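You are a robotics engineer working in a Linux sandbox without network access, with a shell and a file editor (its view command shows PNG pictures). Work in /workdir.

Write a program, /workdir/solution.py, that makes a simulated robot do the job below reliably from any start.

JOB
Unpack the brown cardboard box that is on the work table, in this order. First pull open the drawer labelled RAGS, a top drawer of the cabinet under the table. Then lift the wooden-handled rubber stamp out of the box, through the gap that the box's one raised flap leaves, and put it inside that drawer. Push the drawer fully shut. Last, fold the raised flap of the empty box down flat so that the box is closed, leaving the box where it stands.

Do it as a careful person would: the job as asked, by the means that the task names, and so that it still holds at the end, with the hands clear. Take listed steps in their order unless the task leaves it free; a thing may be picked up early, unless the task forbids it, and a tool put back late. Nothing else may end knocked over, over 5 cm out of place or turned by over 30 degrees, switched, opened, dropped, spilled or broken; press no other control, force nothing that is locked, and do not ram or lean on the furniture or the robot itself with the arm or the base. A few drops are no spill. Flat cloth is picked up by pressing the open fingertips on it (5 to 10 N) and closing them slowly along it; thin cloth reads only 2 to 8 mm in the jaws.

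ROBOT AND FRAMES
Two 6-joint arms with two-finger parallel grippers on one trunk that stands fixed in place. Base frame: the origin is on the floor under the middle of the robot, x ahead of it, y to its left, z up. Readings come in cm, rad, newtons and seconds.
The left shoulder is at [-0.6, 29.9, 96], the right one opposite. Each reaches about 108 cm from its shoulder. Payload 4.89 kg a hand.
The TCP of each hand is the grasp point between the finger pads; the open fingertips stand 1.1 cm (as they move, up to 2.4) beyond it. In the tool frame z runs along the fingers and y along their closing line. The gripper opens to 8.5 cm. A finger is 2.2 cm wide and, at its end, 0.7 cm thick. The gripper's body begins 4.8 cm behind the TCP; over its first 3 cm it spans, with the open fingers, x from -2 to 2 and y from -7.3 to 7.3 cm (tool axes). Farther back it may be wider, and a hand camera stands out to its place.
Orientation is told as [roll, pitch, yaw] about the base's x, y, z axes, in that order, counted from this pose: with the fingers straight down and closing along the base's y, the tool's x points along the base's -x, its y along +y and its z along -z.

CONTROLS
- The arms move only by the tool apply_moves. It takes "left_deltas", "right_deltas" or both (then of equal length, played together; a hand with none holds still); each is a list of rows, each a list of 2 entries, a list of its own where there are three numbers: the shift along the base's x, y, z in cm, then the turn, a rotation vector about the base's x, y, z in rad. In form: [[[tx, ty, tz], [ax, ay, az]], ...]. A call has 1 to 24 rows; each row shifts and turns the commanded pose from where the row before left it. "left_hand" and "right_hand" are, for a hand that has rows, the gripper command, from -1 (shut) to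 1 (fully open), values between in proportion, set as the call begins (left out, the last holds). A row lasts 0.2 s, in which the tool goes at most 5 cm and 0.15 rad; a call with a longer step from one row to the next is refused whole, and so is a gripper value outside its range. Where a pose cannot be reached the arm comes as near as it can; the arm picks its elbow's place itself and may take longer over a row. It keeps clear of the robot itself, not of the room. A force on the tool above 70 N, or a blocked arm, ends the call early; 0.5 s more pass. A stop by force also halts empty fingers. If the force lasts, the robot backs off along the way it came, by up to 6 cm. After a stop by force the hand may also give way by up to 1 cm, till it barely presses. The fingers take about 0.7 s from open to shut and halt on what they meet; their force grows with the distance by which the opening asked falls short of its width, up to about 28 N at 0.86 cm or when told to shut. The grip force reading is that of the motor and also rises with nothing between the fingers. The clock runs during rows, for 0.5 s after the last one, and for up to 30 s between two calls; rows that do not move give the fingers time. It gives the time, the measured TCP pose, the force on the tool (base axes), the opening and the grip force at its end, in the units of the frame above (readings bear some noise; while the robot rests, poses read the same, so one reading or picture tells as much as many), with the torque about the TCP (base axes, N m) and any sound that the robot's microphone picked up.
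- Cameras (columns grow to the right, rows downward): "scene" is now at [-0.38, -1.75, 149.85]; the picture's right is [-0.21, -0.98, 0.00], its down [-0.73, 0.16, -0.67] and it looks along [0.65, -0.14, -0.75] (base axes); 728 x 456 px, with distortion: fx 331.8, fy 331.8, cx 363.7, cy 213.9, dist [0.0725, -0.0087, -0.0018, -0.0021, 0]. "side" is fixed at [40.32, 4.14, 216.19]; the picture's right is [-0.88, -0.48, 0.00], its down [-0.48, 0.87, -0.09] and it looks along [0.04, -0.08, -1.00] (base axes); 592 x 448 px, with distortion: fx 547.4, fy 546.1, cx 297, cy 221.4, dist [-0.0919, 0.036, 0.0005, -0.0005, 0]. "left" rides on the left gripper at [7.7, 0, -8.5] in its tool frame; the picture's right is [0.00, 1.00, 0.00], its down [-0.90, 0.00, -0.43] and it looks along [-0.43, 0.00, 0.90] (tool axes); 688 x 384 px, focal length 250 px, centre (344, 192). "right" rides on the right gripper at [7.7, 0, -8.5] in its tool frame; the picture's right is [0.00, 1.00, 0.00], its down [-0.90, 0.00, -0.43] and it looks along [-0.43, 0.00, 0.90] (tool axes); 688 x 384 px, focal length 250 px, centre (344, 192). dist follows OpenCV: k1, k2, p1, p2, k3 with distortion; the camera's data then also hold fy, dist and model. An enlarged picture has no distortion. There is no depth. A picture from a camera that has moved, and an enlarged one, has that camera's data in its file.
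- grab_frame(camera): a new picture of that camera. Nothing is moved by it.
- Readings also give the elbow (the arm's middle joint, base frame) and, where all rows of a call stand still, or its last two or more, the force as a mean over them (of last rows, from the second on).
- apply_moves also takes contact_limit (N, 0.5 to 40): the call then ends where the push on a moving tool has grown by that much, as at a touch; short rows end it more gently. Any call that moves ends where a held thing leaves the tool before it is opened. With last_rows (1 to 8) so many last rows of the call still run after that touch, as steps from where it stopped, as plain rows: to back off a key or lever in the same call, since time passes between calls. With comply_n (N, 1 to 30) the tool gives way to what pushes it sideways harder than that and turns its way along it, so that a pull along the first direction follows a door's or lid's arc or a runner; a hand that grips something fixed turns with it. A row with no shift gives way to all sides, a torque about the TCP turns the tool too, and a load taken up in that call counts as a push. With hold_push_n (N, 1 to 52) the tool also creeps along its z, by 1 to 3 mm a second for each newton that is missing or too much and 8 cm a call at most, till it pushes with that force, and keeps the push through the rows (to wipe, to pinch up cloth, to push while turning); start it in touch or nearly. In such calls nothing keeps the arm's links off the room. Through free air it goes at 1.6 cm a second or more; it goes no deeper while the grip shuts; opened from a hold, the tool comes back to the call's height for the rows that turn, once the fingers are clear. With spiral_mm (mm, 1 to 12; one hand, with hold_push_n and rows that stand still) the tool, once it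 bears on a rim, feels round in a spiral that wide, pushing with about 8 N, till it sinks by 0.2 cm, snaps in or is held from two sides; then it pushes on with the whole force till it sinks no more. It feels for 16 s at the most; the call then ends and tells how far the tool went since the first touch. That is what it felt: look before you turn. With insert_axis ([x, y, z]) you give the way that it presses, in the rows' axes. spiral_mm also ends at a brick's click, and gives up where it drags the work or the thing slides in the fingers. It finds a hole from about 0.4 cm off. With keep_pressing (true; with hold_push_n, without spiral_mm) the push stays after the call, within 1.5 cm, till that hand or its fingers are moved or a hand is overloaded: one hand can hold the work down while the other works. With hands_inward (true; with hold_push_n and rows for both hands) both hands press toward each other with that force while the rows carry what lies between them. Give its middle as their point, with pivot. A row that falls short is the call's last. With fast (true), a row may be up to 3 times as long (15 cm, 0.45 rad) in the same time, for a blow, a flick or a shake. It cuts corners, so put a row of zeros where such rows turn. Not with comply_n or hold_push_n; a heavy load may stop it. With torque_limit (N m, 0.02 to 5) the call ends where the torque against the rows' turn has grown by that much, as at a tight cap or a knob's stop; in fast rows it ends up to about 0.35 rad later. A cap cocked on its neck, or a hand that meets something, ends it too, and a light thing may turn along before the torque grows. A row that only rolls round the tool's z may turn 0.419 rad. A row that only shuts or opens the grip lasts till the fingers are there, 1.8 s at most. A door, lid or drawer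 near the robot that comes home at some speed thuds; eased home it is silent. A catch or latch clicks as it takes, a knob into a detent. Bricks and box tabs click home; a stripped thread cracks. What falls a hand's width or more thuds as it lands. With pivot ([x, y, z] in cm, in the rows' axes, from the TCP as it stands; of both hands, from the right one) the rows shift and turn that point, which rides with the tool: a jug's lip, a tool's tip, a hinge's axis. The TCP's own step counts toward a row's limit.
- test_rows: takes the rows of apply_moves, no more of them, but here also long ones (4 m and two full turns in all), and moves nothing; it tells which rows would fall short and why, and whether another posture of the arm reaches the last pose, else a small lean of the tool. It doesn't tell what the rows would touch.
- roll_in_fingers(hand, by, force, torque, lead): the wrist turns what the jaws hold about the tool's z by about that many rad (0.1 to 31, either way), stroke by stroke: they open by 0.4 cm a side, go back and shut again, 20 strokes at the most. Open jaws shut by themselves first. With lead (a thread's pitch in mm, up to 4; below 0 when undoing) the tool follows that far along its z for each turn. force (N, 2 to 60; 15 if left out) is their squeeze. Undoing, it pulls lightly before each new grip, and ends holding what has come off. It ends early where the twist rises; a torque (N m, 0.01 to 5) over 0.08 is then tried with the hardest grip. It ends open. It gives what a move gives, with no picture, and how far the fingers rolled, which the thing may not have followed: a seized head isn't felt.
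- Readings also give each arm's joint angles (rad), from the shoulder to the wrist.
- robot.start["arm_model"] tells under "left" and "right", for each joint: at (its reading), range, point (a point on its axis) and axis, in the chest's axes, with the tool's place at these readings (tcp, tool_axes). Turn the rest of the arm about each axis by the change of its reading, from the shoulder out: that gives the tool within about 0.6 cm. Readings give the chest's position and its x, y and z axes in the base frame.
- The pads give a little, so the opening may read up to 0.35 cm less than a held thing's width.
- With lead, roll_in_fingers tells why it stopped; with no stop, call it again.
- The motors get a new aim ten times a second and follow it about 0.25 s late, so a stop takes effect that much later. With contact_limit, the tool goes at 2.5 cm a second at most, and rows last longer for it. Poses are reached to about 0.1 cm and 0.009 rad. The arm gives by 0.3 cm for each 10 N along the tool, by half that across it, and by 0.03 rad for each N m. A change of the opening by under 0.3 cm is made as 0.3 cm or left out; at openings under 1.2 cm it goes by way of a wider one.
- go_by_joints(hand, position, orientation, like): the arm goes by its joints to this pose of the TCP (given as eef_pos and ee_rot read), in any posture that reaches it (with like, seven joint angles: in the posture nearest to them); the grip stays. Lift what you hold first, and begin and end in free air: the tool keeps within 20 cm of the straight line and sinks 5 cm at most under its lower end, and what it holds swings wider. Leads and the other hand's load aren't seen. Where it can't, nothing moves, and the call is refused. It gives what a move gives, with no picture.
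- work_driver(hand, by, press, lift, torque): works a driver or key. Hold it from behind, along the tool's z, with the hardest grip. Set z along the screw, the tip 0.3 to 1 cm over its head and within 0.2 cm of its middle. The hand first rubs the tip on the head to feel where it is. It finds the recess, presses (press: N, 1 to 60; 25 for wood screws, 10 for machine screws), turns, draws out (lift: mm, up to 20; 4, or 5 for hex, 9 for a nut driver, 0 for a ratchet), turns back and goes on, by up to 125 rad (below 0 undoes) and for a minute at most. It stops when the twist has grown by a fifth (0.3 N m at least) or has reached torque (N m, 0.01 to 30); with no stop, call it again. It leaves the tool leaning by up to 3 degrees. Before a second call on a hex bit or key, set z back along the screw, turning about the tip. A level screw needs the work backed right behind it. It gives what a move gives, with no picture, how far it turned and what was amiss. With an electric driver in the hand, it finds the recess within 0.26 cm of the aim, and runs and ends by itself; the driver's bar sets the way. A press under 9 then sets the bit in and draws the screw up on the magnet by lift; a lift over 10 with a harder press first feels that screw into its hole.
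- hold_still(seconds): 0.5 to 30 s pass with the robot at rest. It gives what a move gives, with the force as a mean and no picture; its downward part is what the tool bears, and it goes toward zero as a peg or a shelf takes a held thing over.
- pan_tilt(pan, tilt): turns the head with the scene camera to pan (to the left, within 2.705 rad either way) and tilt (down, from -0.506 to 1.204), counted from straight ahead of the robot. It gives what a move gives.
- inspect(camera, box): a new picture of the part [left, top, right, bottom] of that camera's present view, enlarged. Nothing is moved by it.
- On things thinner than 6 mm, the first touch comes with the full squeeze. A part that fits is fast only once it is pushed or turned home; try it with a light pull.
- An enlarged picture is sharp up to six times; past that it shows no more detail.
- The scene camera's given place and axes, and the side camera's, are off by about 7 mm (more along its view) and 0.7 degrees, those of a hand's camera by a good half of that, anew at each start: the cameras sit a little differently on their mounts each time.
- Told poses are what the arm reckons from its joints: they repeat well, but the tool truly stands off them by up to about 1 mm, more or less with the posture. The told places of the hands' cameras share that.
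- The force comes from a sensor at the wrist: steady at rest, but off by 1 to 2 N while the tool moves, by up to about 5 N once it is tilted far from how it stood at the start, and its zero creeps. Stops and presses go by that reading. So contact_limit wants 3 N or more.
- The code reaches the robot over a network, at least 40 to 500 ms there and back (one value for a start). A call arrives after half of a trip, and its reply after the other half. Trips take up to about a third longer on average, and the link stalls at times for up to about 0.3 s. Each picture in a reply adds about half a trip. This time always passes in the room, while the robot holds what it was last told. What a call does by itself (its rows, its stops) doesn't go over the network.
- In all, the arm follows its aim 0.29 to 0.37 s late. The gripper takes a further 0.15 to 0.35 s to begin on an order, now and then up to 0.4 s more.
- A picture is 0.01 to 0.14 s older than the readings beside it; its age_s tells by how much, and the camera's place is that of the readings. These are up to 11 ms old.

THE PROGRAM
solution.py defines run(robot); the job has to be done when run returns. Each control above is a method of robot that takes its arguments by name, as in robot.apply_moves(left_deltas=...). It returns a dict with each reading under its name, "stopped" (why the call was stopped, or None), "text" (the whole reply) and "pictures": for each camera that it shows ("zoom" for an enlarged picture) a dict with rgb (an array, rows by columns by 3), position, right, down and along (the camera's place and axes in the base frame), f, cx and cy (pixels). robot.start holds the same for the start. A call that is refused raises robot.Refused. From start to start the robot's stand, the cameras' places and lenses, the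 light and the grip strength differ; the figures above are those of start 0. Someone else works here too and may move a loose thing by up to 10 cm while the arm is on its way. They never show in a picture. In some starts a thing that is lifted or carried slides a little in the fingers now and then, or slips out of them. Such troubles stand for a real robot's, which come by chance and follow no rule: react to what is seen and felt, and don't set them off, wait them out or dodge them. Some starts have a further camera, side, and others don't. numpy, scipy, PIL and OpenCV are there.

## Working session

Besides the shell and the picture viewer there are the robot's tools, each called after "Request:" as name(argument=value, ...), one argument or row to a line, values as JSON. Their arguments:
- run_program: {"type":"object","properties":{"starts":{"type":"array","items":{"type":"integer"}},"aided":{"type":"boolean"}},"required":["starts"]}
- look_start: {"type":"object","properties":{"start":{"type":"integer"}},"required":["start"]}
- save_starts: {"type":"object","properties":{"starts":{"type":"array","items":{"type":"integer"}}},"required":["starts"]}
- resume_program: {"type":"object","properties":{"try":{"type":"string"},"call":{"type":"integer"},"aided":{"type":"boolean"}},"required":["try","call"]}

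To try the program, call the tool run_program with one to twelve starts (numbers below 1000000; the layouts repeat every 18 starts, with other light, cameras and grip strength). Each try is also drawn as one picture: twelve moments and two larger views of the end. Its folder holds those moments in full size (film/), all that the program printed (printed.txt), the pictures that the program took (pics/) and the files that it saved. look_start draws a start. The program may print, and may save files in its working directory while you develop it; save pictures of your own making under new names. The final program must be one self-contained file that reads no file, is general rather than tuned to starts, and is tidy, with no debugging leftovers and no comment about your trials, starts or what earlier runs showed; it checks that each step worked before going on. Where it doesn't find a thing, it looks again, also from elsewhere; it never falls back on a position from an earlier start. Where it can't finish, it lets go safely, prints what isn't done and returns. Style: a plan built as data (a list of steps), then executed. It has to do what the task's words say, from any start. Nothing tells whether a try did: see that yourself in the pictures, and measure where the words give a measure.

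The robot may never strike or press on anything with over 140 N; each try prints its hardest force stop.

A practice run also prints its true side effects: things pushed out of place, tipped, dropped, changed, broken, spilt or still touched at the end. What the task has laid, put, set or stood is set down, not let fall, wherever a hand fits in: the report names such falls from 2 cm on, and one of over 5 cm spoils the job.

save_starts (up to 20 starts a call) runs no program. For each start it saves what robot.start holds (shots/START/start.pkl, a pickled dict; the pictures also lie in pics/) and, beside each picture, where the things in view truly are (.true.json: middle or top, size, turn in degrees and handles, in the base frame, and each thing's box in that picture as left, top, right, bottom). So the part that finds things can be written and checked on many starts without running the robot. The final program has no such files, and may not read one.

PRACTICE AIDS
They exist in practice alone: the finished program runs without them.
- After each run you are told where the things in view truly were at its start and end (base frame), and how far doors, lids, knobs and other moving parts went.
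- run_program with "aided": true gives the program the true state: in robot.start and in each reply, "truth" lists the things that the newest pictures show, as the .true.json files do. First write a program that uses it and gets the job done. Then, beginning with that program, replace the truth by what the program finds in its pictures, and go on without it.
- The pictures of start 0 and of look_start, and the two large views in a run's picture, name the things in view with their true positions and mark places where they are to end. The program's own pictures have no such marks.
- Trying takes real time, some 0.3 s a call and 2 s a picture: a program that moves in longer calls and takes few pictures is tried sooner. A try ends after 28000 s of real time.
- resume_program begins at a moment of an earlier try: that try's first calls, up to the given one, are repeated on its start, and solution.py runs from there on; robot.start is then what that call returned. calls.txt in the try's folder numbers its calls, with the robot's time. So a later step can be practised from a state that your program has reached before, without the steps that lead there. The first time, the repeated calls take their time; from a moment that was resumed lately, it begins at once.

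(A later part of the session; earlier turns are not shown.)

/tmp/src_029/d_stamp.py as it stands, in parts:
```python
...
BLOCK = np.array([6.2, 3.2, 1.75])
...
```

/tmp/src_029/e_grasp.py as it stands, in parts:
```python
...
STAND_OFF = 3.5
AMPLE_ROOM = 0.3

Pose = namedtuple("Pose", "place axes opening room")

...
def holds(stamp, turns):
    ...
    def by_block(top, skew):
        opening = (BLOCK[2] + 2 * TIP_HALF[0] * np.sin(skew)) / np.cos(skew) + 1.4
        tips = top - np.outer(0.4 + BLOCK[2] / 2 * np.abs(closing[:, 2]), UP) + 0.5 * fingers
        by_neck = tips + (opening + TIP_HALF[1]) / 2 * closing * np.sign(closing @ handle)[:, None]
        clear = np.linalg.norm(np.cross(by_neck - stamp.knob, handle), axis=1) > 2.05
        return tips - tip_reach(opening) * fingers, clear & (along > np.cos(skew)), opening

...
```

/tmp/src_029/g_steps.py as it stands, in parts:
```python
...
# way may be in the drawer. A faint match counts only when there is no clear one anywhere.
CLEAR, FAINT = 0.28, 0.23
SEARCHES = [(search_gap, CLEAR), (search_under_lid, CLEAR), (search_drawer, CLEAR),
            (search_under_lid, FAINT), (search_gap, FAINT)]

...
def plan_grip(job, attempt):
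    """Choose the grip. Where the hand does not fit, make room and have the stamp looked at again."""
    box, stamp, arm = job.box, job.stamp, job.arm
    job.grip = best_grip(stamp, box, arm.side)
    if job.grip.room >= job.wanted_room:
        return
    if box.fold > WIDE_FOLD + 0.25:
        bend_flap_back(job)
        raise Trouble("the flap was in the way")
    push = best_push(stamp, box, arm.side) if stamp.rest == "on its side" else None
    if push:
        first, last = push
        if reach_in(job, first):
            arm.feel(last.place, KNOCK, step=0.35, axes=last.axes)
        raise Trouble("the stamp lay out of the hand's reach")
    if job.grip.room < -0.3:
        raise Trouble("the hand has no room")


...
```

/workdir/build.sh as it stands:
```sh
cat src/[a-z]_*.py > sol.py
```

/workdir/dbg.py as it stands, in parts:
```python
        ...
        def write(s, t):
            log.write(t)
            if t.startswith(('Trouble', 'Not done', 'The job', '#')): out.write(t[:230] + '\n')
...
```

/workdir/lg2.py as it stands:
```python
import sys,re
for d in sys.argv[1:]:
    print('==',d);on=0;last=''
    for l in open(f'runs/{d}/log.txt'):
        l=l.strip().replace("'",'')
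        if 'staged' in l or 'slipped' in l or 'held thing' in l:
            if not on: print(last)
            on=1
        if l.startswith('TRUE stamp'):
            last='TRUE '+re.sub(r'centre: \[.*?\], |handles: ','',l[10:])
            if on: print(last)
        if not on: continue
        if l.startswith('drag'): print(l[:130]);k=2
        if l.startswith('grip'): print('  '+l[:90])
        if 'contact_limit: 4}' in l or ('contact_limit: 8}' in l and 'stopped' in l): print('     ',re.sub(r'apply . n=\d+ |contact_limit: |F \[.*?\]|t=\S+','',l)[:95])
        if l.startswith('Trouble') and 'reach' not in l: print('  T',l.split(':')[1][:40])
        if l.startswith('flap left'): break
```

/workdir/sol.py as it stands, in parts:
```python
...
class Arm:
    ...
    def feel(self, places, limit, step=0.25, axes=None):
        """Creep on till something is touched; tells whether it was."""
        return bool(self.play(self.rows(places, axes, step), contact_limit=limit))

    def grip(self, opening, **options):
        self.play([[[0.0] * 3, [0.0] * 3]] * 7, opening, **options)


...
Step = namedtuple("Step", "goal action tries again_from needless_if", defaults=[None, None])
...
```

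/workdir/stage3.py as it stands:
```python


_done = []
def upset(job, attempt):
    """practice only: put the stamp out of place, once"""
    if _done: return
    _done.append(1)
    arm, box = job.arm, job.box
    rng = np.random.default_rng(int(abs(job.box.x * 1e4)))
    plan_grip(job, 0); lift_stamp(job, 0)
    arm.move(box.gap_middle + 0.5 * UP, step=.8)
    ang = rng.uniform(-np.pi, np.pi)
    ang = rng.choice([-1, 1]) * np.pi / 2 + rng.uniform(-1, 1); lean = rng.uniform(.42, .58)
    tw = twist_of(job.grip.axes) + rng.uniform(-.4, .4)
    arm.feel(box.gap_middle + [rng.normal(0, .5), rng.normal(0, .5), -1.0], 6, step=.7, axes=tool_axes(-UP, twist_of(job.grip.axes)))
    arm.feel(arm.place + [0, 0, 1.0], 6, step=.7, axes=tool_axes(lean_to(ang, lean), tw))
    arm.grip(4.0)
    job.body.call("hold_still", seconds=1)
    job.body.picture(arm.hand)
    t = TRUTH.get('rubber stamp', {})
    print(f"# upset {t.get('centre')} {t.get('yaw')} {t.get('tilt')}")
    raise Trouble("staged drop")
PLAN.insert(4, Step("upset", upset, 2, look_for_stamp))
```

Request:
run_program(
  starts=[7,8,9,10,11,12],
  aided=true,
)

```text
start 7: the program ran to its end; ended at 246 s after 105 calls; force stops 0; side effects: none; picture: runs/035_start7/film.png
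truly, at the start (base frame, cm): rag drawer middle [74.4, 5.5, 80.0], slid to 0.0 (shut 0.0, open 40.0); rubber stamp middle [74.0, 4.0, 98.5], turned 0.0 degrees; cardboard box front flap middle [66.1, 4.0, 112.2], turned to 6.0 degrees (shut -90.0, open 60.0)
truly, at the end (base frame, cm): rag drawer middle [74.4, 5.5, 80.0], slid to 0.0 (shut 0.0, open 40.0); rubber stamp middle [71.2, 2.7, 79.8], turned -20.0 degrees; cardboard box front flap middle [73.3, 4.0, 105.7], turned to -90.0 degrees (shut -90.0, open 60.0)
truly, parts that move: rag drawer slides from 0 (shut) to 400 (open) mm: 0 at the start, 0 to 218.8 on the way, 0 at the end; cardboard box front flap turns from -90 (shut) to 60 (open) degrees: 6 at the start, -90 to 6 on the way, -90 at the end; cardboard box left flap turns from -90 (shut) to 60 (open) degrees: -90 at the start, -90 to -90 on the way, -90 at the end; cardboard box right flap turns from -90 (shut) to 60 (open) degrees: -90 at the start, -90 to -90 on the way, -90 at the end; cardboard box back flap turns from -90 (shut) to 60 (open) degrees: -90 at the start, -90 to -90 on the way, -90 at the end; card drawer slides from 0 (shut) to 400 (open) mm: 0 at the start, 0 to 0 on the way, 0 at the end
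# upset [71.4, 5.5, 98.5] -13.0 0
Trouble trying to upset: staged drop
The job is done.

start 8: the program ran to its end; ended at 634 s after 234 calls; force stops 0; side effects: none; picture: runs/035_start8/film.png
truly, at the start (base frame, cm): rag drawer middle [69.4, -4.5, 80.0], slid to 0.0 (shut 0.0, open 40.0); rubber stamp middle [69.0, -6.0, 98.5], turned 0.0 degrees; cardboard box front flap middle [61.1, -6.0, 112.2], turned to 6.0 degrees (shut -90.0, open 60.0); cardboard box right flap middle [75.0, -17.6, 105.2], turned to -90.0 degrees (shut -90.0, open 60.0); cardboard box left flap middle [75.0, 5.6, 105.2], turned to -90.0 degrees (shut -90.0, open 60.0)
truly, at the end (base frame, cm): rag drawer middle [69.4, -4.5, 80.0], slid to -0.0 (shut 0.0, open 40.0); rubber stamp middle [63.2, -3.3, 77.3], turned 60.0 degrees; cardboard box front flap middle [68.3, -6.0, 105.7], turned to -90.0 degrees (shut -90.0, open 60.0)
truly, parts that move: rag drawer slides from 0 (shut) to 400 (open) mm: 0 at the start, 0 to 219.4 on the way, -0 at the end; cardboard box front flap turns from -90 (shut) to 60 (open) degrees: 6 at the start, -90 to 45.8 on the way, -90 at the end; cardboard box right flap turns from -90 (shut) to 60 (open) degrees: -90 at the start, -90 to -90 on the way, -90 at the end; cardboard box left flap turns from -90 (shut) to 60 (open) degrees: -90 at the start, -90 to -90 on the way, -90 at the end; cardboard box back flap turns from -90 (shut) to 60 (open) degrees: -90 at the start, -90 to -90 on the way, -90 at the end; card drawer slides from 0 (shut) to 400 (open) mm: 0 at the start, 0 to 0 on the way, 0 at the end
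# upset [66.1, -12.4, 96.2] -31.0 89
Trouble trying to upset: staged drop
Trouble trying to find the stamp: the stamp is not in sight
Trouble trying to get at the stamp: the flap was in the way
Trouble trying to find the stamp: the stamp is not in sight
Trouble trying to get at the stamp: the stamp lay out of the hand's reach
Trouble trying to get at the stamp: the stamp lay out of the hand's reach
Trouble trying to get at the stamp: the stamp lay out of the hand's reach
Trouble trying to get at the stamp: the stamp lay out of the hand's reach
Trouble trying to get at the stamp: the stamp lay out of the hand's reach
Trouble trying to get at the stamp: the stamp lay out of the hand's reach
The job is done.

start 9: the program ran to its end; ended at 228 s after 103 calls; force stops 0; side effects: none; picture: runs/035_start9/film.png
truly, at the start (base frame, cm): rag drawer middle [64.4, -4.5, 80.0], slid to 0.0 (shut 0.0, open 40.0); rubber stamp middle [64.0, -6.0, 98.5], turned 0.0 degrees; cardboard box front flap middle [56.1, -6.0, 112.2], turned to 6.0 degrees (shut -90.0, open 60.0); cardboard box left flap middle [70.0, 5.6, 105.2], turned to -90.0 degrees (shut -90.0, open 60.0); cardboard box right flap middle [70.0, -17.6, 105.2], turned to -90.0 degrees (shut -90.0, open 60.0)
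truly, at the end (base frame, cm): rag drawer middle [64.4, -4.5, 80.0], slid to 0.0 (shut 0.0, open 40.0); rubber stamp middle [60.2, -4.7, 79.6], turned 1.0 degrees; cardboard box front flap middle [63.3, -6.0, 105.7], turned to -90.0 degrees (shut -90.0, open 60.0)
truly, parts that move: rag drawer slides from 0 (shut) to 400 (open) mm: 0 at the start, 0 to 218.2 on the way, 0 at the end; cardboard box front flap turns from -90 (shut) to 60 (open) degrees: 6 at the start, -90 to 21.6 on the way, -90 at the end; cardboard box left flap turns from -90 (shut) to 60 (open) degrees: -90 at the start, -90 to -90 on the way, -90 at the end; cardboard box right flap turns from -90 (shut) to 60 (open) degrees: -90 at the start, -90 to -90 on the way, -90 at the end; cardboard box back flap turns from -90 (shut) to 60 (open) degrees: -90 at the start, -90 to -90 on the way, -90 at the end; card drawer slides from 0 (shut) to 400 (open) mm: 0 at the start, 0 to 0 on the way, 0 at the end
# upset [63.7, -6.8, 98.5] -7.0 0
Trouble trying to upset: staged drop
The job is done.

start 10: the program ran to its end; ended at 249 s after 106 calls; force stops 0; side effects: none; picture: runs/035_start10/film.png
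truly, at the start (base frame, cm): rag drawer middle [74.4, -4.5, 80.0], slid to 0.0 (shut 0.0, open 40.0); rubber stamp middle [74.0, -6.0, 98.5], turned 0.0 degrees; cardboard box front flap middle [66.1, -6.0, 112.2], turned to 6.0 degrees (shut -90.0, open 60.0)
truly, at the end (base frame, cm): rag drawer middle [74.4, -4.5, 80.0], slid to 0.0 (shut 0.0, open 40.0); rubber stamp middle [70.8, -4.8, 79.8], turned 12.0 degrees; cardboard box front flap middle [73.3, -6.0, 105.7], turned to -90.0 degrees (shut -90.0, open 60.0)
truly, parts that move: rag drawer slides from 0 (shut) to 400 (open) mm: 0 at the start, 0 to 219 on the way, 0 at the end; cardboard box front flap turns from -90 (shut) to 60 (open) degrees: 6 at the start, -90 to 6.8 on the way, -90 at the end; cardboard box left flap turns from -90 (shut) to 60 (open) degrees: -90 at the start, -90 to -90 on the way, -90 at the end; cardboard box right flap turns from -90 (shut) to 60 (open) degrees: -90 at the start, -90 to -90 on the way, -90 at the end; cardboard box back flap turns from -90 (shut) to 60 (open) degrees: -90 at the start, -90 to -90 on the way, -90 at the end; card drawer slides from 0 (shut) to 400 (open) mm: 0 at the start, 0 to 0 on the way, 0 at the end
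# upset [72.4, -5.7, 98.5] 6.0 0
Trouble trying to upset: staged drop
The job is done.

start 11: the program ran to its end; ended at 710 s after 307 calls; force stops 0; side effects: none; picture: runs/035_start11/film.png
truly, at the start (base frame, cm): rag drawer middle [74.4, 5.5, 80.0], slid to 0.0 (shut 0.0, open 40.0); rubber stamp middle [74.0, 4.0, 98.5], turned 0.0 degrees; cardboard box front flap middle [66.1, 4.0, 112.2], turned to 6.0 degrees (shut -90.0, open 60.0)
truly, at the end (base frame, cm): rag drawer middle [52.5, 5.5, 80.0], slid to 21.85 (shut 0.0, open 40.0); rubber stamp middle [74.7, -6.3, 96.2], turned -13.0 degrees; rag drawer top [62.1, 5.5, 75.7], turned 0.0 degrees; cardboard box front flap middle [62.2, 4.0, 110.4], turned to 44.1 degrees (shut -90.0, open 60.0)
truly, parts that move: rag drawer slides from 0 (shut) to 400 (open) mm: 0 at the start, 0 to 218.5 on the way, 218.5 at the end; cardboard box front flap turns from -90 (shut) to 60 (open) degrees: 6 at the start, 6 to 44.1 on the way, 44.1 at the end; cardboard box left flap turns from -90 (shut) to 60 (open) degrees: -90 at the start, -90 to -90 on the way, -90 at the end; cardboard box right flap turns from -90 (shut) to 60 (open) degrees: -90 at the start, -90 to -90 on the way, -90 at the end; cardboard box back flap turns from -90 (shut) to 60 (open) degrees: -90 at the start, -90 to -90 on the way, -90 at the end; card drawer slides from 0 (shut) to 400 (open) mm: 0 at the start, 0 to 0 on the way, 0 at the end
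# upset [70.5, 0.2, 96.2] -12.0 89
Trouble trying to upset: staged drop
Trouble trying to get at the stamp: the flap was in the way
Trouble trying to get at the stamp: the stamp lay out of the hand's reach
Trouble trying to find the stamp: the stamp is not in sight
Trouble trying to find the stamp: the stamp is not in sight
Trouble trying to find the stamp: the stamp is not in sight
Trouble trying to find the stamp: the stamp is not in sight
Trouble trying to get at the stamp: the hand has no room
Trouble trying to find the stamp: the stamp is not in sight
Trouble trying to find the stamp: the stamp is not in sight
Trouble trying to find the stamp: the stamp is not in sight
Trouble trying to get at the stamp: the hand has no room
Trouble trying to find the stamp: the stamp is not in sight
Trouble trying to find the stamp: the stamp is not in sight
Trouble trying to find the stamp: the stamp is not in sight
Trouble trying to get at the stamp: the hand has no room
Trouble trying to find the stamp: the stamp is not in sight
Trouble trying to find the stamp: the stamp is not in sight
Trouble trying to find the stamp: the stamp is not in sight
Trouble trying to find the stamp: the stamp is not in sight
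Trouble trying to get at the stamp: the hand has no room
Trouble trying to get at the stamp: the hand has no room
Trouble trying to find the stamp: the stamp is not in sight
Trouble trying to find the stamp: the stamp is not in sight
Trouble trying to find the stamp: the stamp is not in sight
Trouble trying to get at the stamp: the hand has no room
Not done:

start 12: the program ran to its end; ended at 544 s after 228 calls; force stops 0; side effects: none; picture: runs/035_start12/film.png
truly, at the start (base frame, cm): rag drawer middle [69.4, -4.5, 80.0], slid to 0.0 (shut 0.0, open 40.0); rubber stamp middle [69.0, -6.0, 98.5], turned 0.0 degrees; cardboard box front flap middle [61.1, -6.0, 112.2], turned to 6.0 degrees (shut -90.0, open 60.0); cardboard box right flap middle [75.0, -17.6, 105.2], turned to -90.0 degrees (shut -90.0, open 60.0)
truly, at the end (base frame, cm): rag drawer middle [69.4, -4.5, 80.0], slid to -0.0 (shut 0.0, open 40.0); rubber stamp middle [68.8, -4.9, 77.4], turned -55.0 degrees; cardboard box front flap middle [68.0, -6.1, 105.7], turned to -90.0 degrees (shut -90.0, open 60.0)
truly, parts that move: rag drawer slides from 0 (shut) to 400 (open) mm: 0 at the start, 0 to 217.4 on the way, -0 at the end; cardboard box front flap turns from -90 (shut) to 60 (open) degrees: 6 at the start, -90 to 45.2 on the way, -90 at the end; cardboard box right flap turns from -90 (shut) to 60 (open) degrees: -90 at the start, -90 to -90 on the way, -90 at the end; cardboard box left flap turns from -90 (shut) to 60 (open) degrees: -90 at the start, -90 to -90 on the way, -90 at the end; cardboard box back flap turns from -90 (shut) to 60 (open) degrees: -90 at the start, -90 to -73.5 on the way, -90 at the end; card drawer slides from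 0 (shut) to 400 (open) mm: 0 at the start, 0 to 0 on the way, 0 at the end
# upset [66.4, -11.5, 96.2] -7.0 89
Trouble trying to upset: staged drop
Trouble trying to find the stamp: the stamp is not in sight
Trouble trying to get at the stamp: the flap was in the way
Trouble trying to get at the stamp: the stamp lay out of the hand's reach
Trouble trying to get at the stamp: the stamp lay out of the hand's reach
Trouble trying to set the stamp down in the drawer: stopped in row 4 (right hand): the held thing left the tool; the commanded pose is now the measured one
Trouble trying to get at the stamp: the stamp lay out of the hand's reach
Trouble trying to lift the stamp out of the box: the stamp has slipped out of the fingers
Trouble trying to lift the stamp out of the box: the stamp has slipped out of the fingers
The job is done.
```

```bash
cd /workdir; python lg2.py 035_start11 | head -10; python lg2.py 035_start8 | cut -c1-120 | grep -v "{4} at"| head -26; python lg2.py 035_start12 | cut -c1-120 | head -36
```

```text
== 035_start11
TRUE {yaw: -12.0, tilt: 89, [[70.0, -2.0, 96.2]]}
  T  staged drop
  grip [[71.05, -1.04, 97.48], [-0.12, -0.12, -0.99]] -1.64 5.5 -1.61
  T  the flap was in the way
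  grip [[70.73, -1.56, 97.5], [-0.24, -0.24, -0.94]] -1.64 4.7 -0.96
drag [[73.59, 5.1, 99.08], [0.03, 0.0, -1.0], [73.83, 2.61, 99.07], [0.04, -0.12, -0.99]] -2.01 0.33
       {4} at [73.62, 5.07, 99.09] [0.035, 0.016, -2.007]  op 0.0
TRUE {yaw: -13.0, tilt: 89, [[74.2, -8.5, 96.2]]}
  T  the stamp is not in sight
== 035_start8
TRUE {yaw: -31.0, tilt: 89, [[65.0, -14.2, 96.2]]}
  T  staged drop
  T  the stamp is not in sight
  grip [[65.3, -8.06, 98.62], [-0.17, -0.17, -0.97]] 2.37 4.1 -1.00
  T  the flap was in the way
  T  the stamp is not in sight
  grip [[65.35, -8.12, 98.42], [-0.24, -0.24, -0.94]] 2.26 4.6 -0.42
drag [[67.88, -12.12, 98.69], [-0.04, -0.53, -0.85], [69.03, -6.23, 99.02], [0.12, 0.12, -0.99]] 1.57 0.17
TRUE {yaw: 5.0, tilt: 89, [[68.2, -9.2, 96.2]]}
  grip [[68.06, -8.33, 97.49], [-0.0, -0.17, -0.98]] 2.05 4.7 -0.13
drag [[69.2, -2.18, 98.9], [0.12, 0.32, -0.94], [69.4, -5.3, 99.01], [0.17, -0.07, -0.98]] -1.58 0.29
TRUE {yaw: -16.0, tilt: 89, [[66.3, -12.0, 96.2]]}
  grip [[67.12, -11.69, 97.43], [-0.12, -0.32, -0.94]] 1.63 5.5 -0.39
drag [[68.69, -9.76, 99.01], [0.07, -0.17, -0.98], [68.45, -4.78, 99.05], [0.03, -0.0, -1.0]] 1.56 0.32
TRUE {yaw: 6.0, tilt: 89, [[67.5, -8.1, 96.2]]}
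  grip [[67.49, -7.44, 97.79], [-0.07, -0.07, -1.0]] 2.05 4.7 -0.09
drag [[65.49, -6.12, 98.42], [-0.33, 0.0, -0.95], [68.49, -7.23, 98.55], [0.03, -0.04, -1.0]] 1.13 0.20
TRUE {yaw: 25.0, tilt: 89, [[71.2, -8.5, 96.2]]}
  grip [[69.54, -8.45, 97.35], [0.17, -0.17, -0.97]] 2.05 6.3 -0.24
drag [[68.08, -7.1, 99.05], [0.0, 0.0, -1.0], [66.84, -4.06, 98.98], [-0.17, 0.17, -0.97]] -2.01 0.38
TRUE {yaw: -2.0, tilt: 89, [[68.4, -6.9, 96.2]]}
  grip [[67.9, -6.53, 97.63], [-0.0, -0.03, -1.0]] 2.16 3.9 0.08
drag [[66.72, -4.12, 99.02], [-0.17, 0.0, -0.98], [67.5, -2.99, 99.03], [-0.07, 0.12, -0.99]] -1.58 0.38
TRUE {yaw: -5.0, tilt: 89, [[68.4, -6.1, 96.2]]}
  grip [[68.21, -6.32, 97.65], [0.0, 0.0, -1.0]] 1.01 3.9 0.10
== 035_start12
TRUE {yaw: -7.0, tilt: 89, [[66.1, -13.6, 96.2]]}
  T  staged drop
  T  the stamp is not in sight
  grip [[64.01, -7.9, 98.74], [-0.24, -0.17, -0.96]] 2.57 4.6 -1.46
  T  the flap was in the way
  grip [[66.83, -12.65, 97.35], [-0.17, -0.42, -0.89]] 1.53 4.7 -0.46
drag [[68.51, -10.74, 99.16], [-0.0, -0.33, -0.95], [68.9, -5.98, 99.28], [0.07, -0.0, -1.0]] 1.56 0.30
       {4} at [68.51, -10.75, 99.22] [0.002, 0.33, 1.569]  op 0.0
TRUE {yaw: 29.0, tilt: 89, [[68.7, -9.7, 96.2]]}
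  grip [[67.56, -5.06, 98.93], [-0.07, 0.12, -0.99]] 1.00 4.6 0.07
drag [[66.27, -9.11, 98.52], [-0.24, 0.0, -0.97], [68.6, -8.74, 98.59], [0.03, -0.0, -1.0]] -1.58 0.18
       {4} at [66.29, -9.1, 98.63] [-0.243, 0.0, -1.576]  op 0.0 stopped in row 10 (right hand): the 
TRUE {yaw: 43.0, tilt: 89, [[71.5, -9.0, 96.2]]}
  grip [[66.51, -7.12, 98.94], [-0.24, -0.12, -0.96]] 1.00 4.1 0.18
       {4} at [66.52, -7.16, 99.03] [0.143, 0.23, 1.012]  op 4.07
  T  stopped in row 4 (right hand)
TRUE {yaw: 82.0, tilt: 89, [[71.8, -6.7, 96.2]]}
  grip [[66.91, -7.16, 98.94], [-0.17, -0.12, -0.98]] 1.00 4.6 0.12
drag [[65.65, -3.64, 99.16], [-0.33, 0.0, -0.95], [68.02, -4.11, 99.28], [-0.07, 0.0, -1.0]] -1.58 0.32
       {4} at [65.67, -3.67, 99.4] [-0.332, -0.003, -1.583]  op 0.0 stopped in row 11 (right hand): t
TRUE {yaw: 72.0, tilt: 89, [[74.1, -8.0, 96.2]]}
  grip [[68.8, -7.53, 99.0], [0.07, -0.12, -0.99]] 1.00 4.1 0.17
       {4} at [68.78, -7.48, 98.95] [-0.117, 0.068, 0.998]  op 4.05
       {8} at [68.75, -7.44, 100.05] [-0.129, 0.068, 0.996]  op 0.0 stopped in row 2 (right hand): th
  T  the stamp has slipped out of the finger
TRUE {yaw: 58.0, tilt: 89, [[74.2, -9.4, 96.2]]}
  grip [[68.74, -8.21, 98.99], [0.03, -0.24, -0.97]] 1.00 3.6 0.19
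       {4} at [68.77, -8.27, 99.06] [-0.164, 0.187, 0.986]  op 3.64
       {8} at [67.13, -8.11, 111.11] [0.0, 0.0, 1.571]  op 0.0 stopped in row 16 (right hand): the he
  T  the stamp has slipped out of the finger
TRUE {yaw: -115.0, tilt: 89, [[68.9, -13.2, 96.2]]}
  grip [[66.23, -8.98, 97.96], [-0.24, -0.24, -0.94]] 1.11 3.9 -0.27
       {4} at [66.31, -8.99, 97.98] [0.113, 0.328, 1.129]  op 3.92
TRUE {yaw: -55.0, tilt: 90, [[48.9, -3.7, 77.4]]}
TRUE {yaw: -55.0, tilt: 90, [[70.6, -3.7, 77.4]]}
```

```bash
cd /workdir; for d in 030_start2 030_start5 035_start8 035_start11 035_start12; do echo $d; python - $d <<'EOF'
import sys,re,ast,numpy as np
T=None;out=[]
for l in open(f'runs/{sys.argv[1]}/log.txt'):
    l=l.strip()
    if l.startswith('TRUE stamp'): T=np.array(ast.literal_eval(l[10:])['handles'][0])
    if l.startswith('stamp') and T is not None:
        p=np.array(ast.literal_eval(l[6:l.index(']')+1]))
        out.append(l.split()[-1][1:]+('' if np.abs(p[:3]-T).max()<.8 else 'D' if p[2]<90 else 'x'))
print(' '.join(out))
EOF
done
```

```text
030_start2
.45 .20x .31 .23x .31 .20x .20x .26D .24x .20x .20x .26D .24x .20x .24x .26D .23x .20x .24x .26D .22x .21x
030_start5
.45 .29 .27 .35 .35 .38 .44 .46
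035_start8
.43 .25 .32 .26 .31 .39 .31 .45 .39 .43 .43 .46
035_start11
.46 .40 .43 .27 .26x .20D .23x .27 .23x .26x .20D .26x .22x .23x .20D .25x .27 .24x .21D .22x .26 .28 .27 .26x .20D .26x
035_start12
.43 .26 .35 .29 .40 .38 .42 .41 .40 .29x .41
```

```bash
cd /workdir; for d in 035_start12 030_start5; do grep -A6 "'right_hand': -1.0} at .* 9[789]\.[0-9]*\]" runs/$d/log.txt | grep "t=" | sed -E "s/apply . //; s/'//g; s/contact_limit/cl/; s/right_hand/h/" | cut -c1-135 | tail -24; echo; done
```

```text
  t=259.4 n=2 {cl: 8} at [66.7, -6.97, 99.78] [0.152, 0.227, 1.023] F [-1.0, 0.0, -0.6] op 1.76 
  t=261.9 n=9 {cl: 8} at [66.3, -8.82, 103.68] [-0.003, 0.0, 1.572] F [-0.5, 0.8, -1.5] op 1.76 
  t=266.8 n=21 {cl: 8} at [66.27, -8.84, 114.14] [-0.001, 0.002, 1.572] F [-0.3, 0.2, -1.3] op 1.76 
  t=268.1 n=6 {} at [65.73, -8.87, 122.56] [-0.201, 0.001, 1.571] F [-0.5, 0.1, -0.9] op 0.0 stopped in row 4 (right hand): the held th
  t=269.4 n=3 {} at [64.78, -8.83, 128.46] [-0.349, 0.002, 1.573] F [0.6, 0.0, -0.9] op 0.0 
  t=346.4 n=7 {h: -1.0} at [68.79, -7.47, 99.12] [-0.117, 0.066, 0.999] F [-0.1, -0.5, 2.4] op 1.76 
  t=348.1 n=2 {cl: 8} at [68.75, -7.44, 100.05] [-0.129, 0.068, 0.996] F [-0.6, -0.4, 1.3] op 0.0 stopped in row 2 (right hand): the fo
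  t=349.8 n=5 {cl: 8} at [68.55, -7.18, 101.99] [-0.129, 0.068, 0.996] F [0.0, -0.4, -0.7] op 0.0 
  t=353.3 n=14 {cl: 8} at [68.41, -6.2, 108.57] [0.002, -0.002, 1.002] F [-0.6, 0.4, -0.9] op 0.0 
  t=355.6 n=8 {} at [67.47, -6.16, 128.5] [-0.295, -0.183, 1.032] F [0.8, -0.3, -1.2] op 0.0 
  t=357.3 n=5 {} at [63.31, -12.28, 128.37] [-0.354, -0.003, 1.569] F [0.7, 0.0, -0.7] op 0.0 
  t=384.9 n=7 {h: -1.0} at [68.77, -8.27, 99.08] [-0.164, 0.187, 0.986] F [-0.4, -0.4, 0.2] op 1.81 
  t=386.0 n=2 {cl: 8} at [68.68, -7.97, 99.86] [-0.157, 0.192, 0.988] F [-0.3, -0.5, -1.4] op 1.76 
  t=388.5 n=9 {cl: 8} at [67.1, -8.12, 103.78] [0.0, -0.002, 1.571] F [-0.4, 0.2, -1.5] op 1.76 
  t=392.1 n=21 {cl: 8} at [67.13, -8.11, 111.11] [0.0, 0.0, 1.571] F [0.1, 0.4, -0.6] op 0.0 stopped in row 16 (right hand): the held t
  t=394.2 n=7 {} at [66.17, -8.15, 128.44] [-0.349, -0.004, 1.57] F [0.6, -0.6, -0.8] op 0.0 
  t=395.3 n=2 {} at [63.26, -12.16, 128.44] [-0.351, 0.005, 1.573] F [1.1, 0.1, -0.5] op 0.0 
  t=423.0 n=7 {h: -1.0} at [66.32, -8.98, 98.14] [0.108, 0.332, 1.127] F [-0.1, -0.3, 2.5] op 1.76 
  t=424.1 n=2 {cl: 8} at [66.42, -8.71, 98.73] [0.122, 0.319, 1.133] F [-0.7, 0.0, -0.8] op 1.72 
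  t=428.0 n=16 {cl: 8} at [68.32, -3.26, 103.69] [0.002, 0.0, 1.571] F [-0.5, 0.0, -1.1] op 1.72 
  t=432.9 n=21 {cl: 8} at [68.34, -3.26, 114.19] [0.003, 0.0, 1.571] F [-0.3, 0.4, -1.0] op 1.72 
  t=434.9 n=6 {} at [67.3, -3.33, 128.55] [-0.353, -0.002, 1.571] F [0.7, -0.1, -1.4] op 1.72 
  t=437.6 n=10 {} at [43.51, -4.68, 128.37] [-0.348, 0.005, 1.571] F [1.2, 0.3, -1.2] op 1.72 
  t=440.4 n=10 {} at [43.37, -4.75, 103.64] [-0.004, -0.002, 2.159] F [-0.8, 0.0, -1.1] op 1.72 

  t=315.7 n=7 {h: -1.0} at [65.15, -6.33, 98.92] [-0.169, 0.188, 2.143] F [-1.0, 0.6, 0.7] op 1.84 
  t=316.8 n=2 {cl: 8} at [64.96, -6.27, 99.63] [-0.164, 0.197, 2.143] F [-0.7, 0.4, -1.0] op 1.76 
  t=319.3 n=9 {cl: 8} at [64.99, -8.08, 103.64] [0.002, 0.002, 1.573] F [0.5, 0.6, -0.4] op 1.76 
  t=324.1 n=21 {cl: 8} at [64.96, -8.06, 114.18] [-0.007, 0.002, 1.573] F [-1.4, 0.8, -0.8] op 1.76 
  t=326.0 n=6 {} at [63.95, -8.09, 128.34] [-0.343, -0.005, 1.574] F [-0.4, 0.3, -2.1] op 1.76 
  t=328.9 n=11 {} at [38.6, -4.69, 128.48] [-0.351, 0.002, 1.575] F [0.5, 0.1, -1.6] op 1.76 
  t=331.8 n=11 {} at [38.57, -4.67, 103.27] [-0.002, -0.002, 2.164] F [-0.9, 0.6, 0.1] op 1.76 
```

```bash
cd /workdir; cat t_p.py; cat t_n.py | head -20
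```

```text
from sol import *
from multiprocessing import Pool
import time
cv2.setNumThreads(1)
box=Box(61.95,-6.05,105.55,0,18.28,26.68,94.1,-.78)
def f(seed):
    rng=np.random.default_rng(seed);yaw=rng.uniform(-np.pi,np.pi)
    st=Stamp(0,0,96.2,yaw,'on its side'); h=st.axes[:,2]
    b=np.r_[rng.normal(0,1.5,2),0]+h*rng.uniform(-1,3.5)
    off=(box.gap_middle+b-st.place([0,0,.875]))*[1,1,0]
    st=st._replace(x=off[0],y=off[1])
    if box.local(st.knob)[0]<1.9 or box.local(st.place([[-3.1,0,0],[3.1,0,0]]))[:,0].min()<.3: return None
    T=0
    for n in range(6):
        t0=time.process_time();g=best_grip(st,box,-1)
        if g.room>=.15: return n,b,h,T,g.room
        p=best_push(st,box,-1);T=max(T,time.process_time()-t0)
        if p is None: return (-1 if g.room>-.1 else -2),b,h,T,g.room
        tips=[q.place+2.4*q.axes[:,2] for q in p]
        pt,way=min(st.flanks,key=lambda f:np.linalg.norm(f[0]-f[1]*1.4-tips[0]))
        sh=(tips[1]-tips[0]-.3*way)*[1,1,0]
        st=st.pushed(pt,sh*rng.uniform(.7,1.05))
    return 9,b,h,T,g.room
if __name__=='__main__':
    R=[r for r in Pool(4).map(f,range(110)) if r]
    print({k:sum(r[0]==k for r in R) for k in sorted(set(r[0] for r in R))},'time',max(r[3] for r in R))
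    for r in R:
        if r[0] in(-1,-2,9): print(r[0],r[1][:2].round(1),r[2][:2].round(1),round(r[4],2))
from sol import *
np.set_printoptions(precision=2,suppress=True)
for f in(-.09,-.12):
  box=Box(61.95,-6.05,105.55,0,18.28,26.68,94.1,f)
  for dx in(-.2,0,.2,.4): g=best_grip(Stamp(69+dx,-6,100.7,0,'upright'),box,-1);print(g.place,g.axes[:,2],np.degrees(twist_of(g.axes)).round(),g.opening,g.room.round(2))
```

```bash
cd /workdir; python - <<'EOF'
def sub(f,a,b):
    s=open(f).read(); assert a in s,(f,a); open(f,'w').write(s.replace(a,b))
sub('src/e_grasp.py','np.outer(0.4 + BLOCK[2] / 2','np.outer(BITE + BLOCK[2] / 2')
sub('src/e_grasp.py','AMPLE_ROOM = 0.3\n','AMPLE_ROOM = 0.3\nBITE = 0.4\n')
EOF
sh build.sh; sed -i 's/^cv2.setNumThreads(1)/cv2.setNumThreads(1);import sys,sol;exec(sys.argv[1])/; s/Pool(4).map(f,range(110))/Pool(2).map(f,range(70))/' t_p.py; for b in .4 .9 1.3; do echo $b; OMP_NUM_THREADS=1 timeout 280 python t_p.py "sol.BITE=$b" | head -1; done
```

```text
.4
{-2: 5, -1: 4, 0: 18, 1: 18, 2: 6, 3: 1} time 2.592787678999997
.9
{-2: 6, -1: 20, 0: 8, 1: 11, 2: 5, 3: 2} time 2.719520539
1.3
{-2: 15, -1: 23, 0: 5, 1: 4, 2: 5} time 2.4294241000000056
```

```bash
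cd /workdir; python - <<'EOF'
def sub(f,a,b):
    s=open(f).read(); assert a in s,(f,a); open(f,'w').write(s.replace(a,b))
e='src/e_grasp.py';g='src/g_steps.py'
sub(e,'BITE = 0.4\n','')
sub(e,'np.outer(BITE + BLOCK[2] / 2','np.outer(0.8 + BLOCK[2] / 2')
sub(g,'''    """Choose the grip. Where the hand does not fit, make room and have the stamp looked at again."""
''','''    """Choose the grip. Where the hand does not fit, make room and have the stamp looked at again.

    With each try a tighter fit will do, since the hand feels its way in.
    """
''')
sub(g,'if job.grip.room >= job.wanted_room:','if job.grip.room >= job.wanted_room - 0.04 * attempt:')
sub(g,'''CLEAR, FAINT = 0.28, 0.23
SEARCHES = [(search_gap, CLEAR), (search_under_lid, CLEAR), (search_drawer, CLEAR),
''','''SURE, CLEAR, FAINT = 0.32, 0.28, 0.24
SEARCHES = [(search_gap, CLEAR), (search_under_lid, CLEAR), (search_drawer, SURE),
''')
EOF
sh build.sh; sed -i "s/^WHERE = .*/WHERE = lambda box: 'drawer'/" stage4.py; cat sol.py stage4.py dbg.py > solution.py
```

```text
(no output)
```

Request:
run_program(
  starts=[13,14,15],
  aided=true,
)

```text
start 13: the program ran to its end; ended at 275 s after 109 calls; force stops 0; side effects: stamp was dropped, not set down; rubber stamp was let fall 14 cm into its place; picture: runs/036_start13/film.png
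truly, at the start (base frame, cm): rag drawer middle [64.4, -4.5, 80.0], slid to 0.0 (shut 0.0, open 40.0); rubber stamp middle [64.0, -6.0, 98.5], turned 0.0 degrees; cardboard box front flap middle [56.1, -6.0, 112.2], turned to 6.0 degrees (shut -90.0, open 60.0); cardboard box right flap middle [70.0, -17.6, 105.2], turned to -90.0 degrees (shut -90.0, open 60.0); cardboard box left flap middle [70.0, 5.6, 105.2], turned to -90.0 degrees (shut -90.0, open 60.0)
truly, at the end (base frame, cm): rag drawer middle [64.4, -4.5, 80.0], slid to 0.0 (shut 0.0, open 40.0); rubber stamp middle [56.8, 1.3, 79.6], turned -34.0 degrees; cardboard box front flap middle [63.4, -6.0, 105.7], turned to -90.0 degrees (shut -90.0, open 60.0)
truly, parts that move: rag drawer slides from 0 (shut) to 400 (open) mm: 0 at the start, 0 to 218.8 on the way, 0 at the end; cardboard box front flap turns from -90 (shut) to 60 (open) degrees: 6 at the start, -90 to 6 on the way, -90 at the end; cardboard box right flap turns from -90 (shut) to 60 (open) degrees: -90 at the start, -90 to -90 on the way, -90 at the end; cardboard box left flap turns from -90 (shut) to 60 (open) degrees: -90 at the start, -90 to -90 on the way, -90 at the end; cardboard box back flap turns from -90 (shut) to 60 (open) degrees: -90 at the start, -90 to -90 on the way, -90 at the end; card drawer slides from 0 (shut) to 400 (open) mm: 0 at the start, 0 to 0 on the way, 0 at the end
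# upset [34.9, 1.3, 79.6] -34.0 0
Trouble trying to upset: staged drop
Trouble trying to find the stamp: the stamp is not in sight
Trouble trying to find the stamp: the stamp is not in sight
The job is done.

start 14: the program ran to its end; ended at 259 s after 108 calls; force stops 0; side effects: stamp was dropped, not set down; rubber stamp was let fall 10 cm into its place; picture: runs/036_start14/film.png
truly, at the start (base frame, cm): rag drawer middle [74.4, -4.5, 80.0], slid to 0.0 (shut 0.0, open 40.0); rubber stamp middle [74.0, -6.0, 98.5], turned 0.0 degrees; cardboard box front flap middle [66.1, -6.0, 112.2], turned to 6.0 degrees (shut -90.0, open 60.0)
truly, at the end (base frame, cm): rag drawer middle [74.4, -4.5, 80.0], slid to 0.0 (shut 0.0, open 40.0); rubber stamp middle [75.0, -6.5, 79.8], turned -36.0 degrees; cardboard box front flap middle [73.4, -6.0, 105.7], turned to -90.0 degrees (shut -90.0, open 60.0)
truly, parts that move: rag drawer slides from 0 (shut) to 400 (open) mm: 0 at the start, 0 to 219.7 on the way, 0 at the end; cardboard box front flap turns from -90 (shut) to 60 (open) degrees: 6 at the start, -90 to 6.6 on the way, -90 at the end; cardboard box left flap turns from -90 (shut) to 60 (open) degrees: -90 at the start, -90 to -90 on the way, -90 at the end; cardboard box right flap turns from -90 (shut) to 60 (open) degrees: -90 at the start, -90 to -90 on the way, -90 at the end; cardboard box back flap turns from -90 (shut) to 60 (open) degrees: -90 at the start, -90 to -90 on the way, -90 at the end; card drawer slides from 0 (shut) to 400 (open) mm: 0 at the start, 0 to 0 on the way, 0 at the end; kitchen scale tare button slides from 0 (shut) to 2 (open) mm: -0 at the start, -0 to -0 on the way, -0 at the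 end
# upset [53.0, -6.5, 79.8] -36.0 3
Trouble trying to upset: staged drop
Trouble trying to find the stamp: the stamp is not in sight
Trouble trying to find the stamp: the stamp is not in sight
The job is done.

start 15: the program ran to its end; ended at 246 s after 109 calls; force stops 0; side effects: stamp was dropped, not set down; rubber stamp was let fall 14 cm into its place; picture: runs/036_start15/film.png
truly, at the start (base frame, cm): rag drawer middle [74.4, 5.5, 80.0], slid to 0.0 (shut 0.0, open 40.0); rubber stamp middle [74.0, 4.0, 98.5], turned 0.0 degrees; cardboard box front flap middle [66.1, 4.0, 112.2], turned to 6.0 degrees (shut -90.0, open 60.0)
truly, at the end (base frame, cm): rag drawer middle [74.4, 5.5, 80.0], slid to -0.0 (shut 0.0, open 40.0); rubber stamp middle [69.0, 0.4, 79.7], turned 15.0 degrees; cardboard box front flap middle [73.4, 4.0, 105.7], turned to -90.0 degrees (shut -90.0, open 60.0)
truly, parts that move: rag drawer slides from 0 (shut) to 400 (open) mm: 0 at the start, 0 to 218.7 on the way, -0 at the end; cardboard box front flap turns from -90 (shut) to 60 (open) degrees: 6 at the start, -90 to 6 on the way, -90 at the end; cardboard box left flap turns from -90 (shut) to 60 (open) degrees: -90 at the start, -90 to -90 on the way, -90 at the end; cardboard box right flap turns from -90 (shut) to 60 (open) degrees: -90 at the start, -90 to -90 on the way, -90 at the end; cardboard box back flap turns from -90 (shut) to 60 (open) degrees: -90 at the start, -90 to -90 on the way, -90 at the end; card drawer slides from 0 (shut) to 400 (open) mm: 0 at the start, 0 to 0 on the way, 0 at the end; kitchen scale tare button slides from 0 (shut) to 2 (open) mm: -0 at the start, -0 to -0 on the way, -0 at the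 end
# upset [47.2, 0.4, 79.7] 15.0 3
Trouble trying to upset: staged drop
Trouble trying to find the stamp: the stamp is not in sight
Trouble trying to find the stamp: the stamp is not in sight
The job is done.
```

```bash
cd /workdir; python - <<'EOF'
s=open('stage3.py').read()
s=s.replace('''    if _done: return
    _done.append(1)
''','''    if len(_done) > 3 or (_done and (job.stamp.rest != 'upright' or 'lay' in _done)):
        _done.append('lay'); return
    _done.append(1)
''').replace('Step("upset", upset, 2,','Step("upset", upset, 9,')
open('stage3.py','w').write(s)
EOF
cat sol.py stage3.py dbg.py > solution.py
```

```text
(no output)
```

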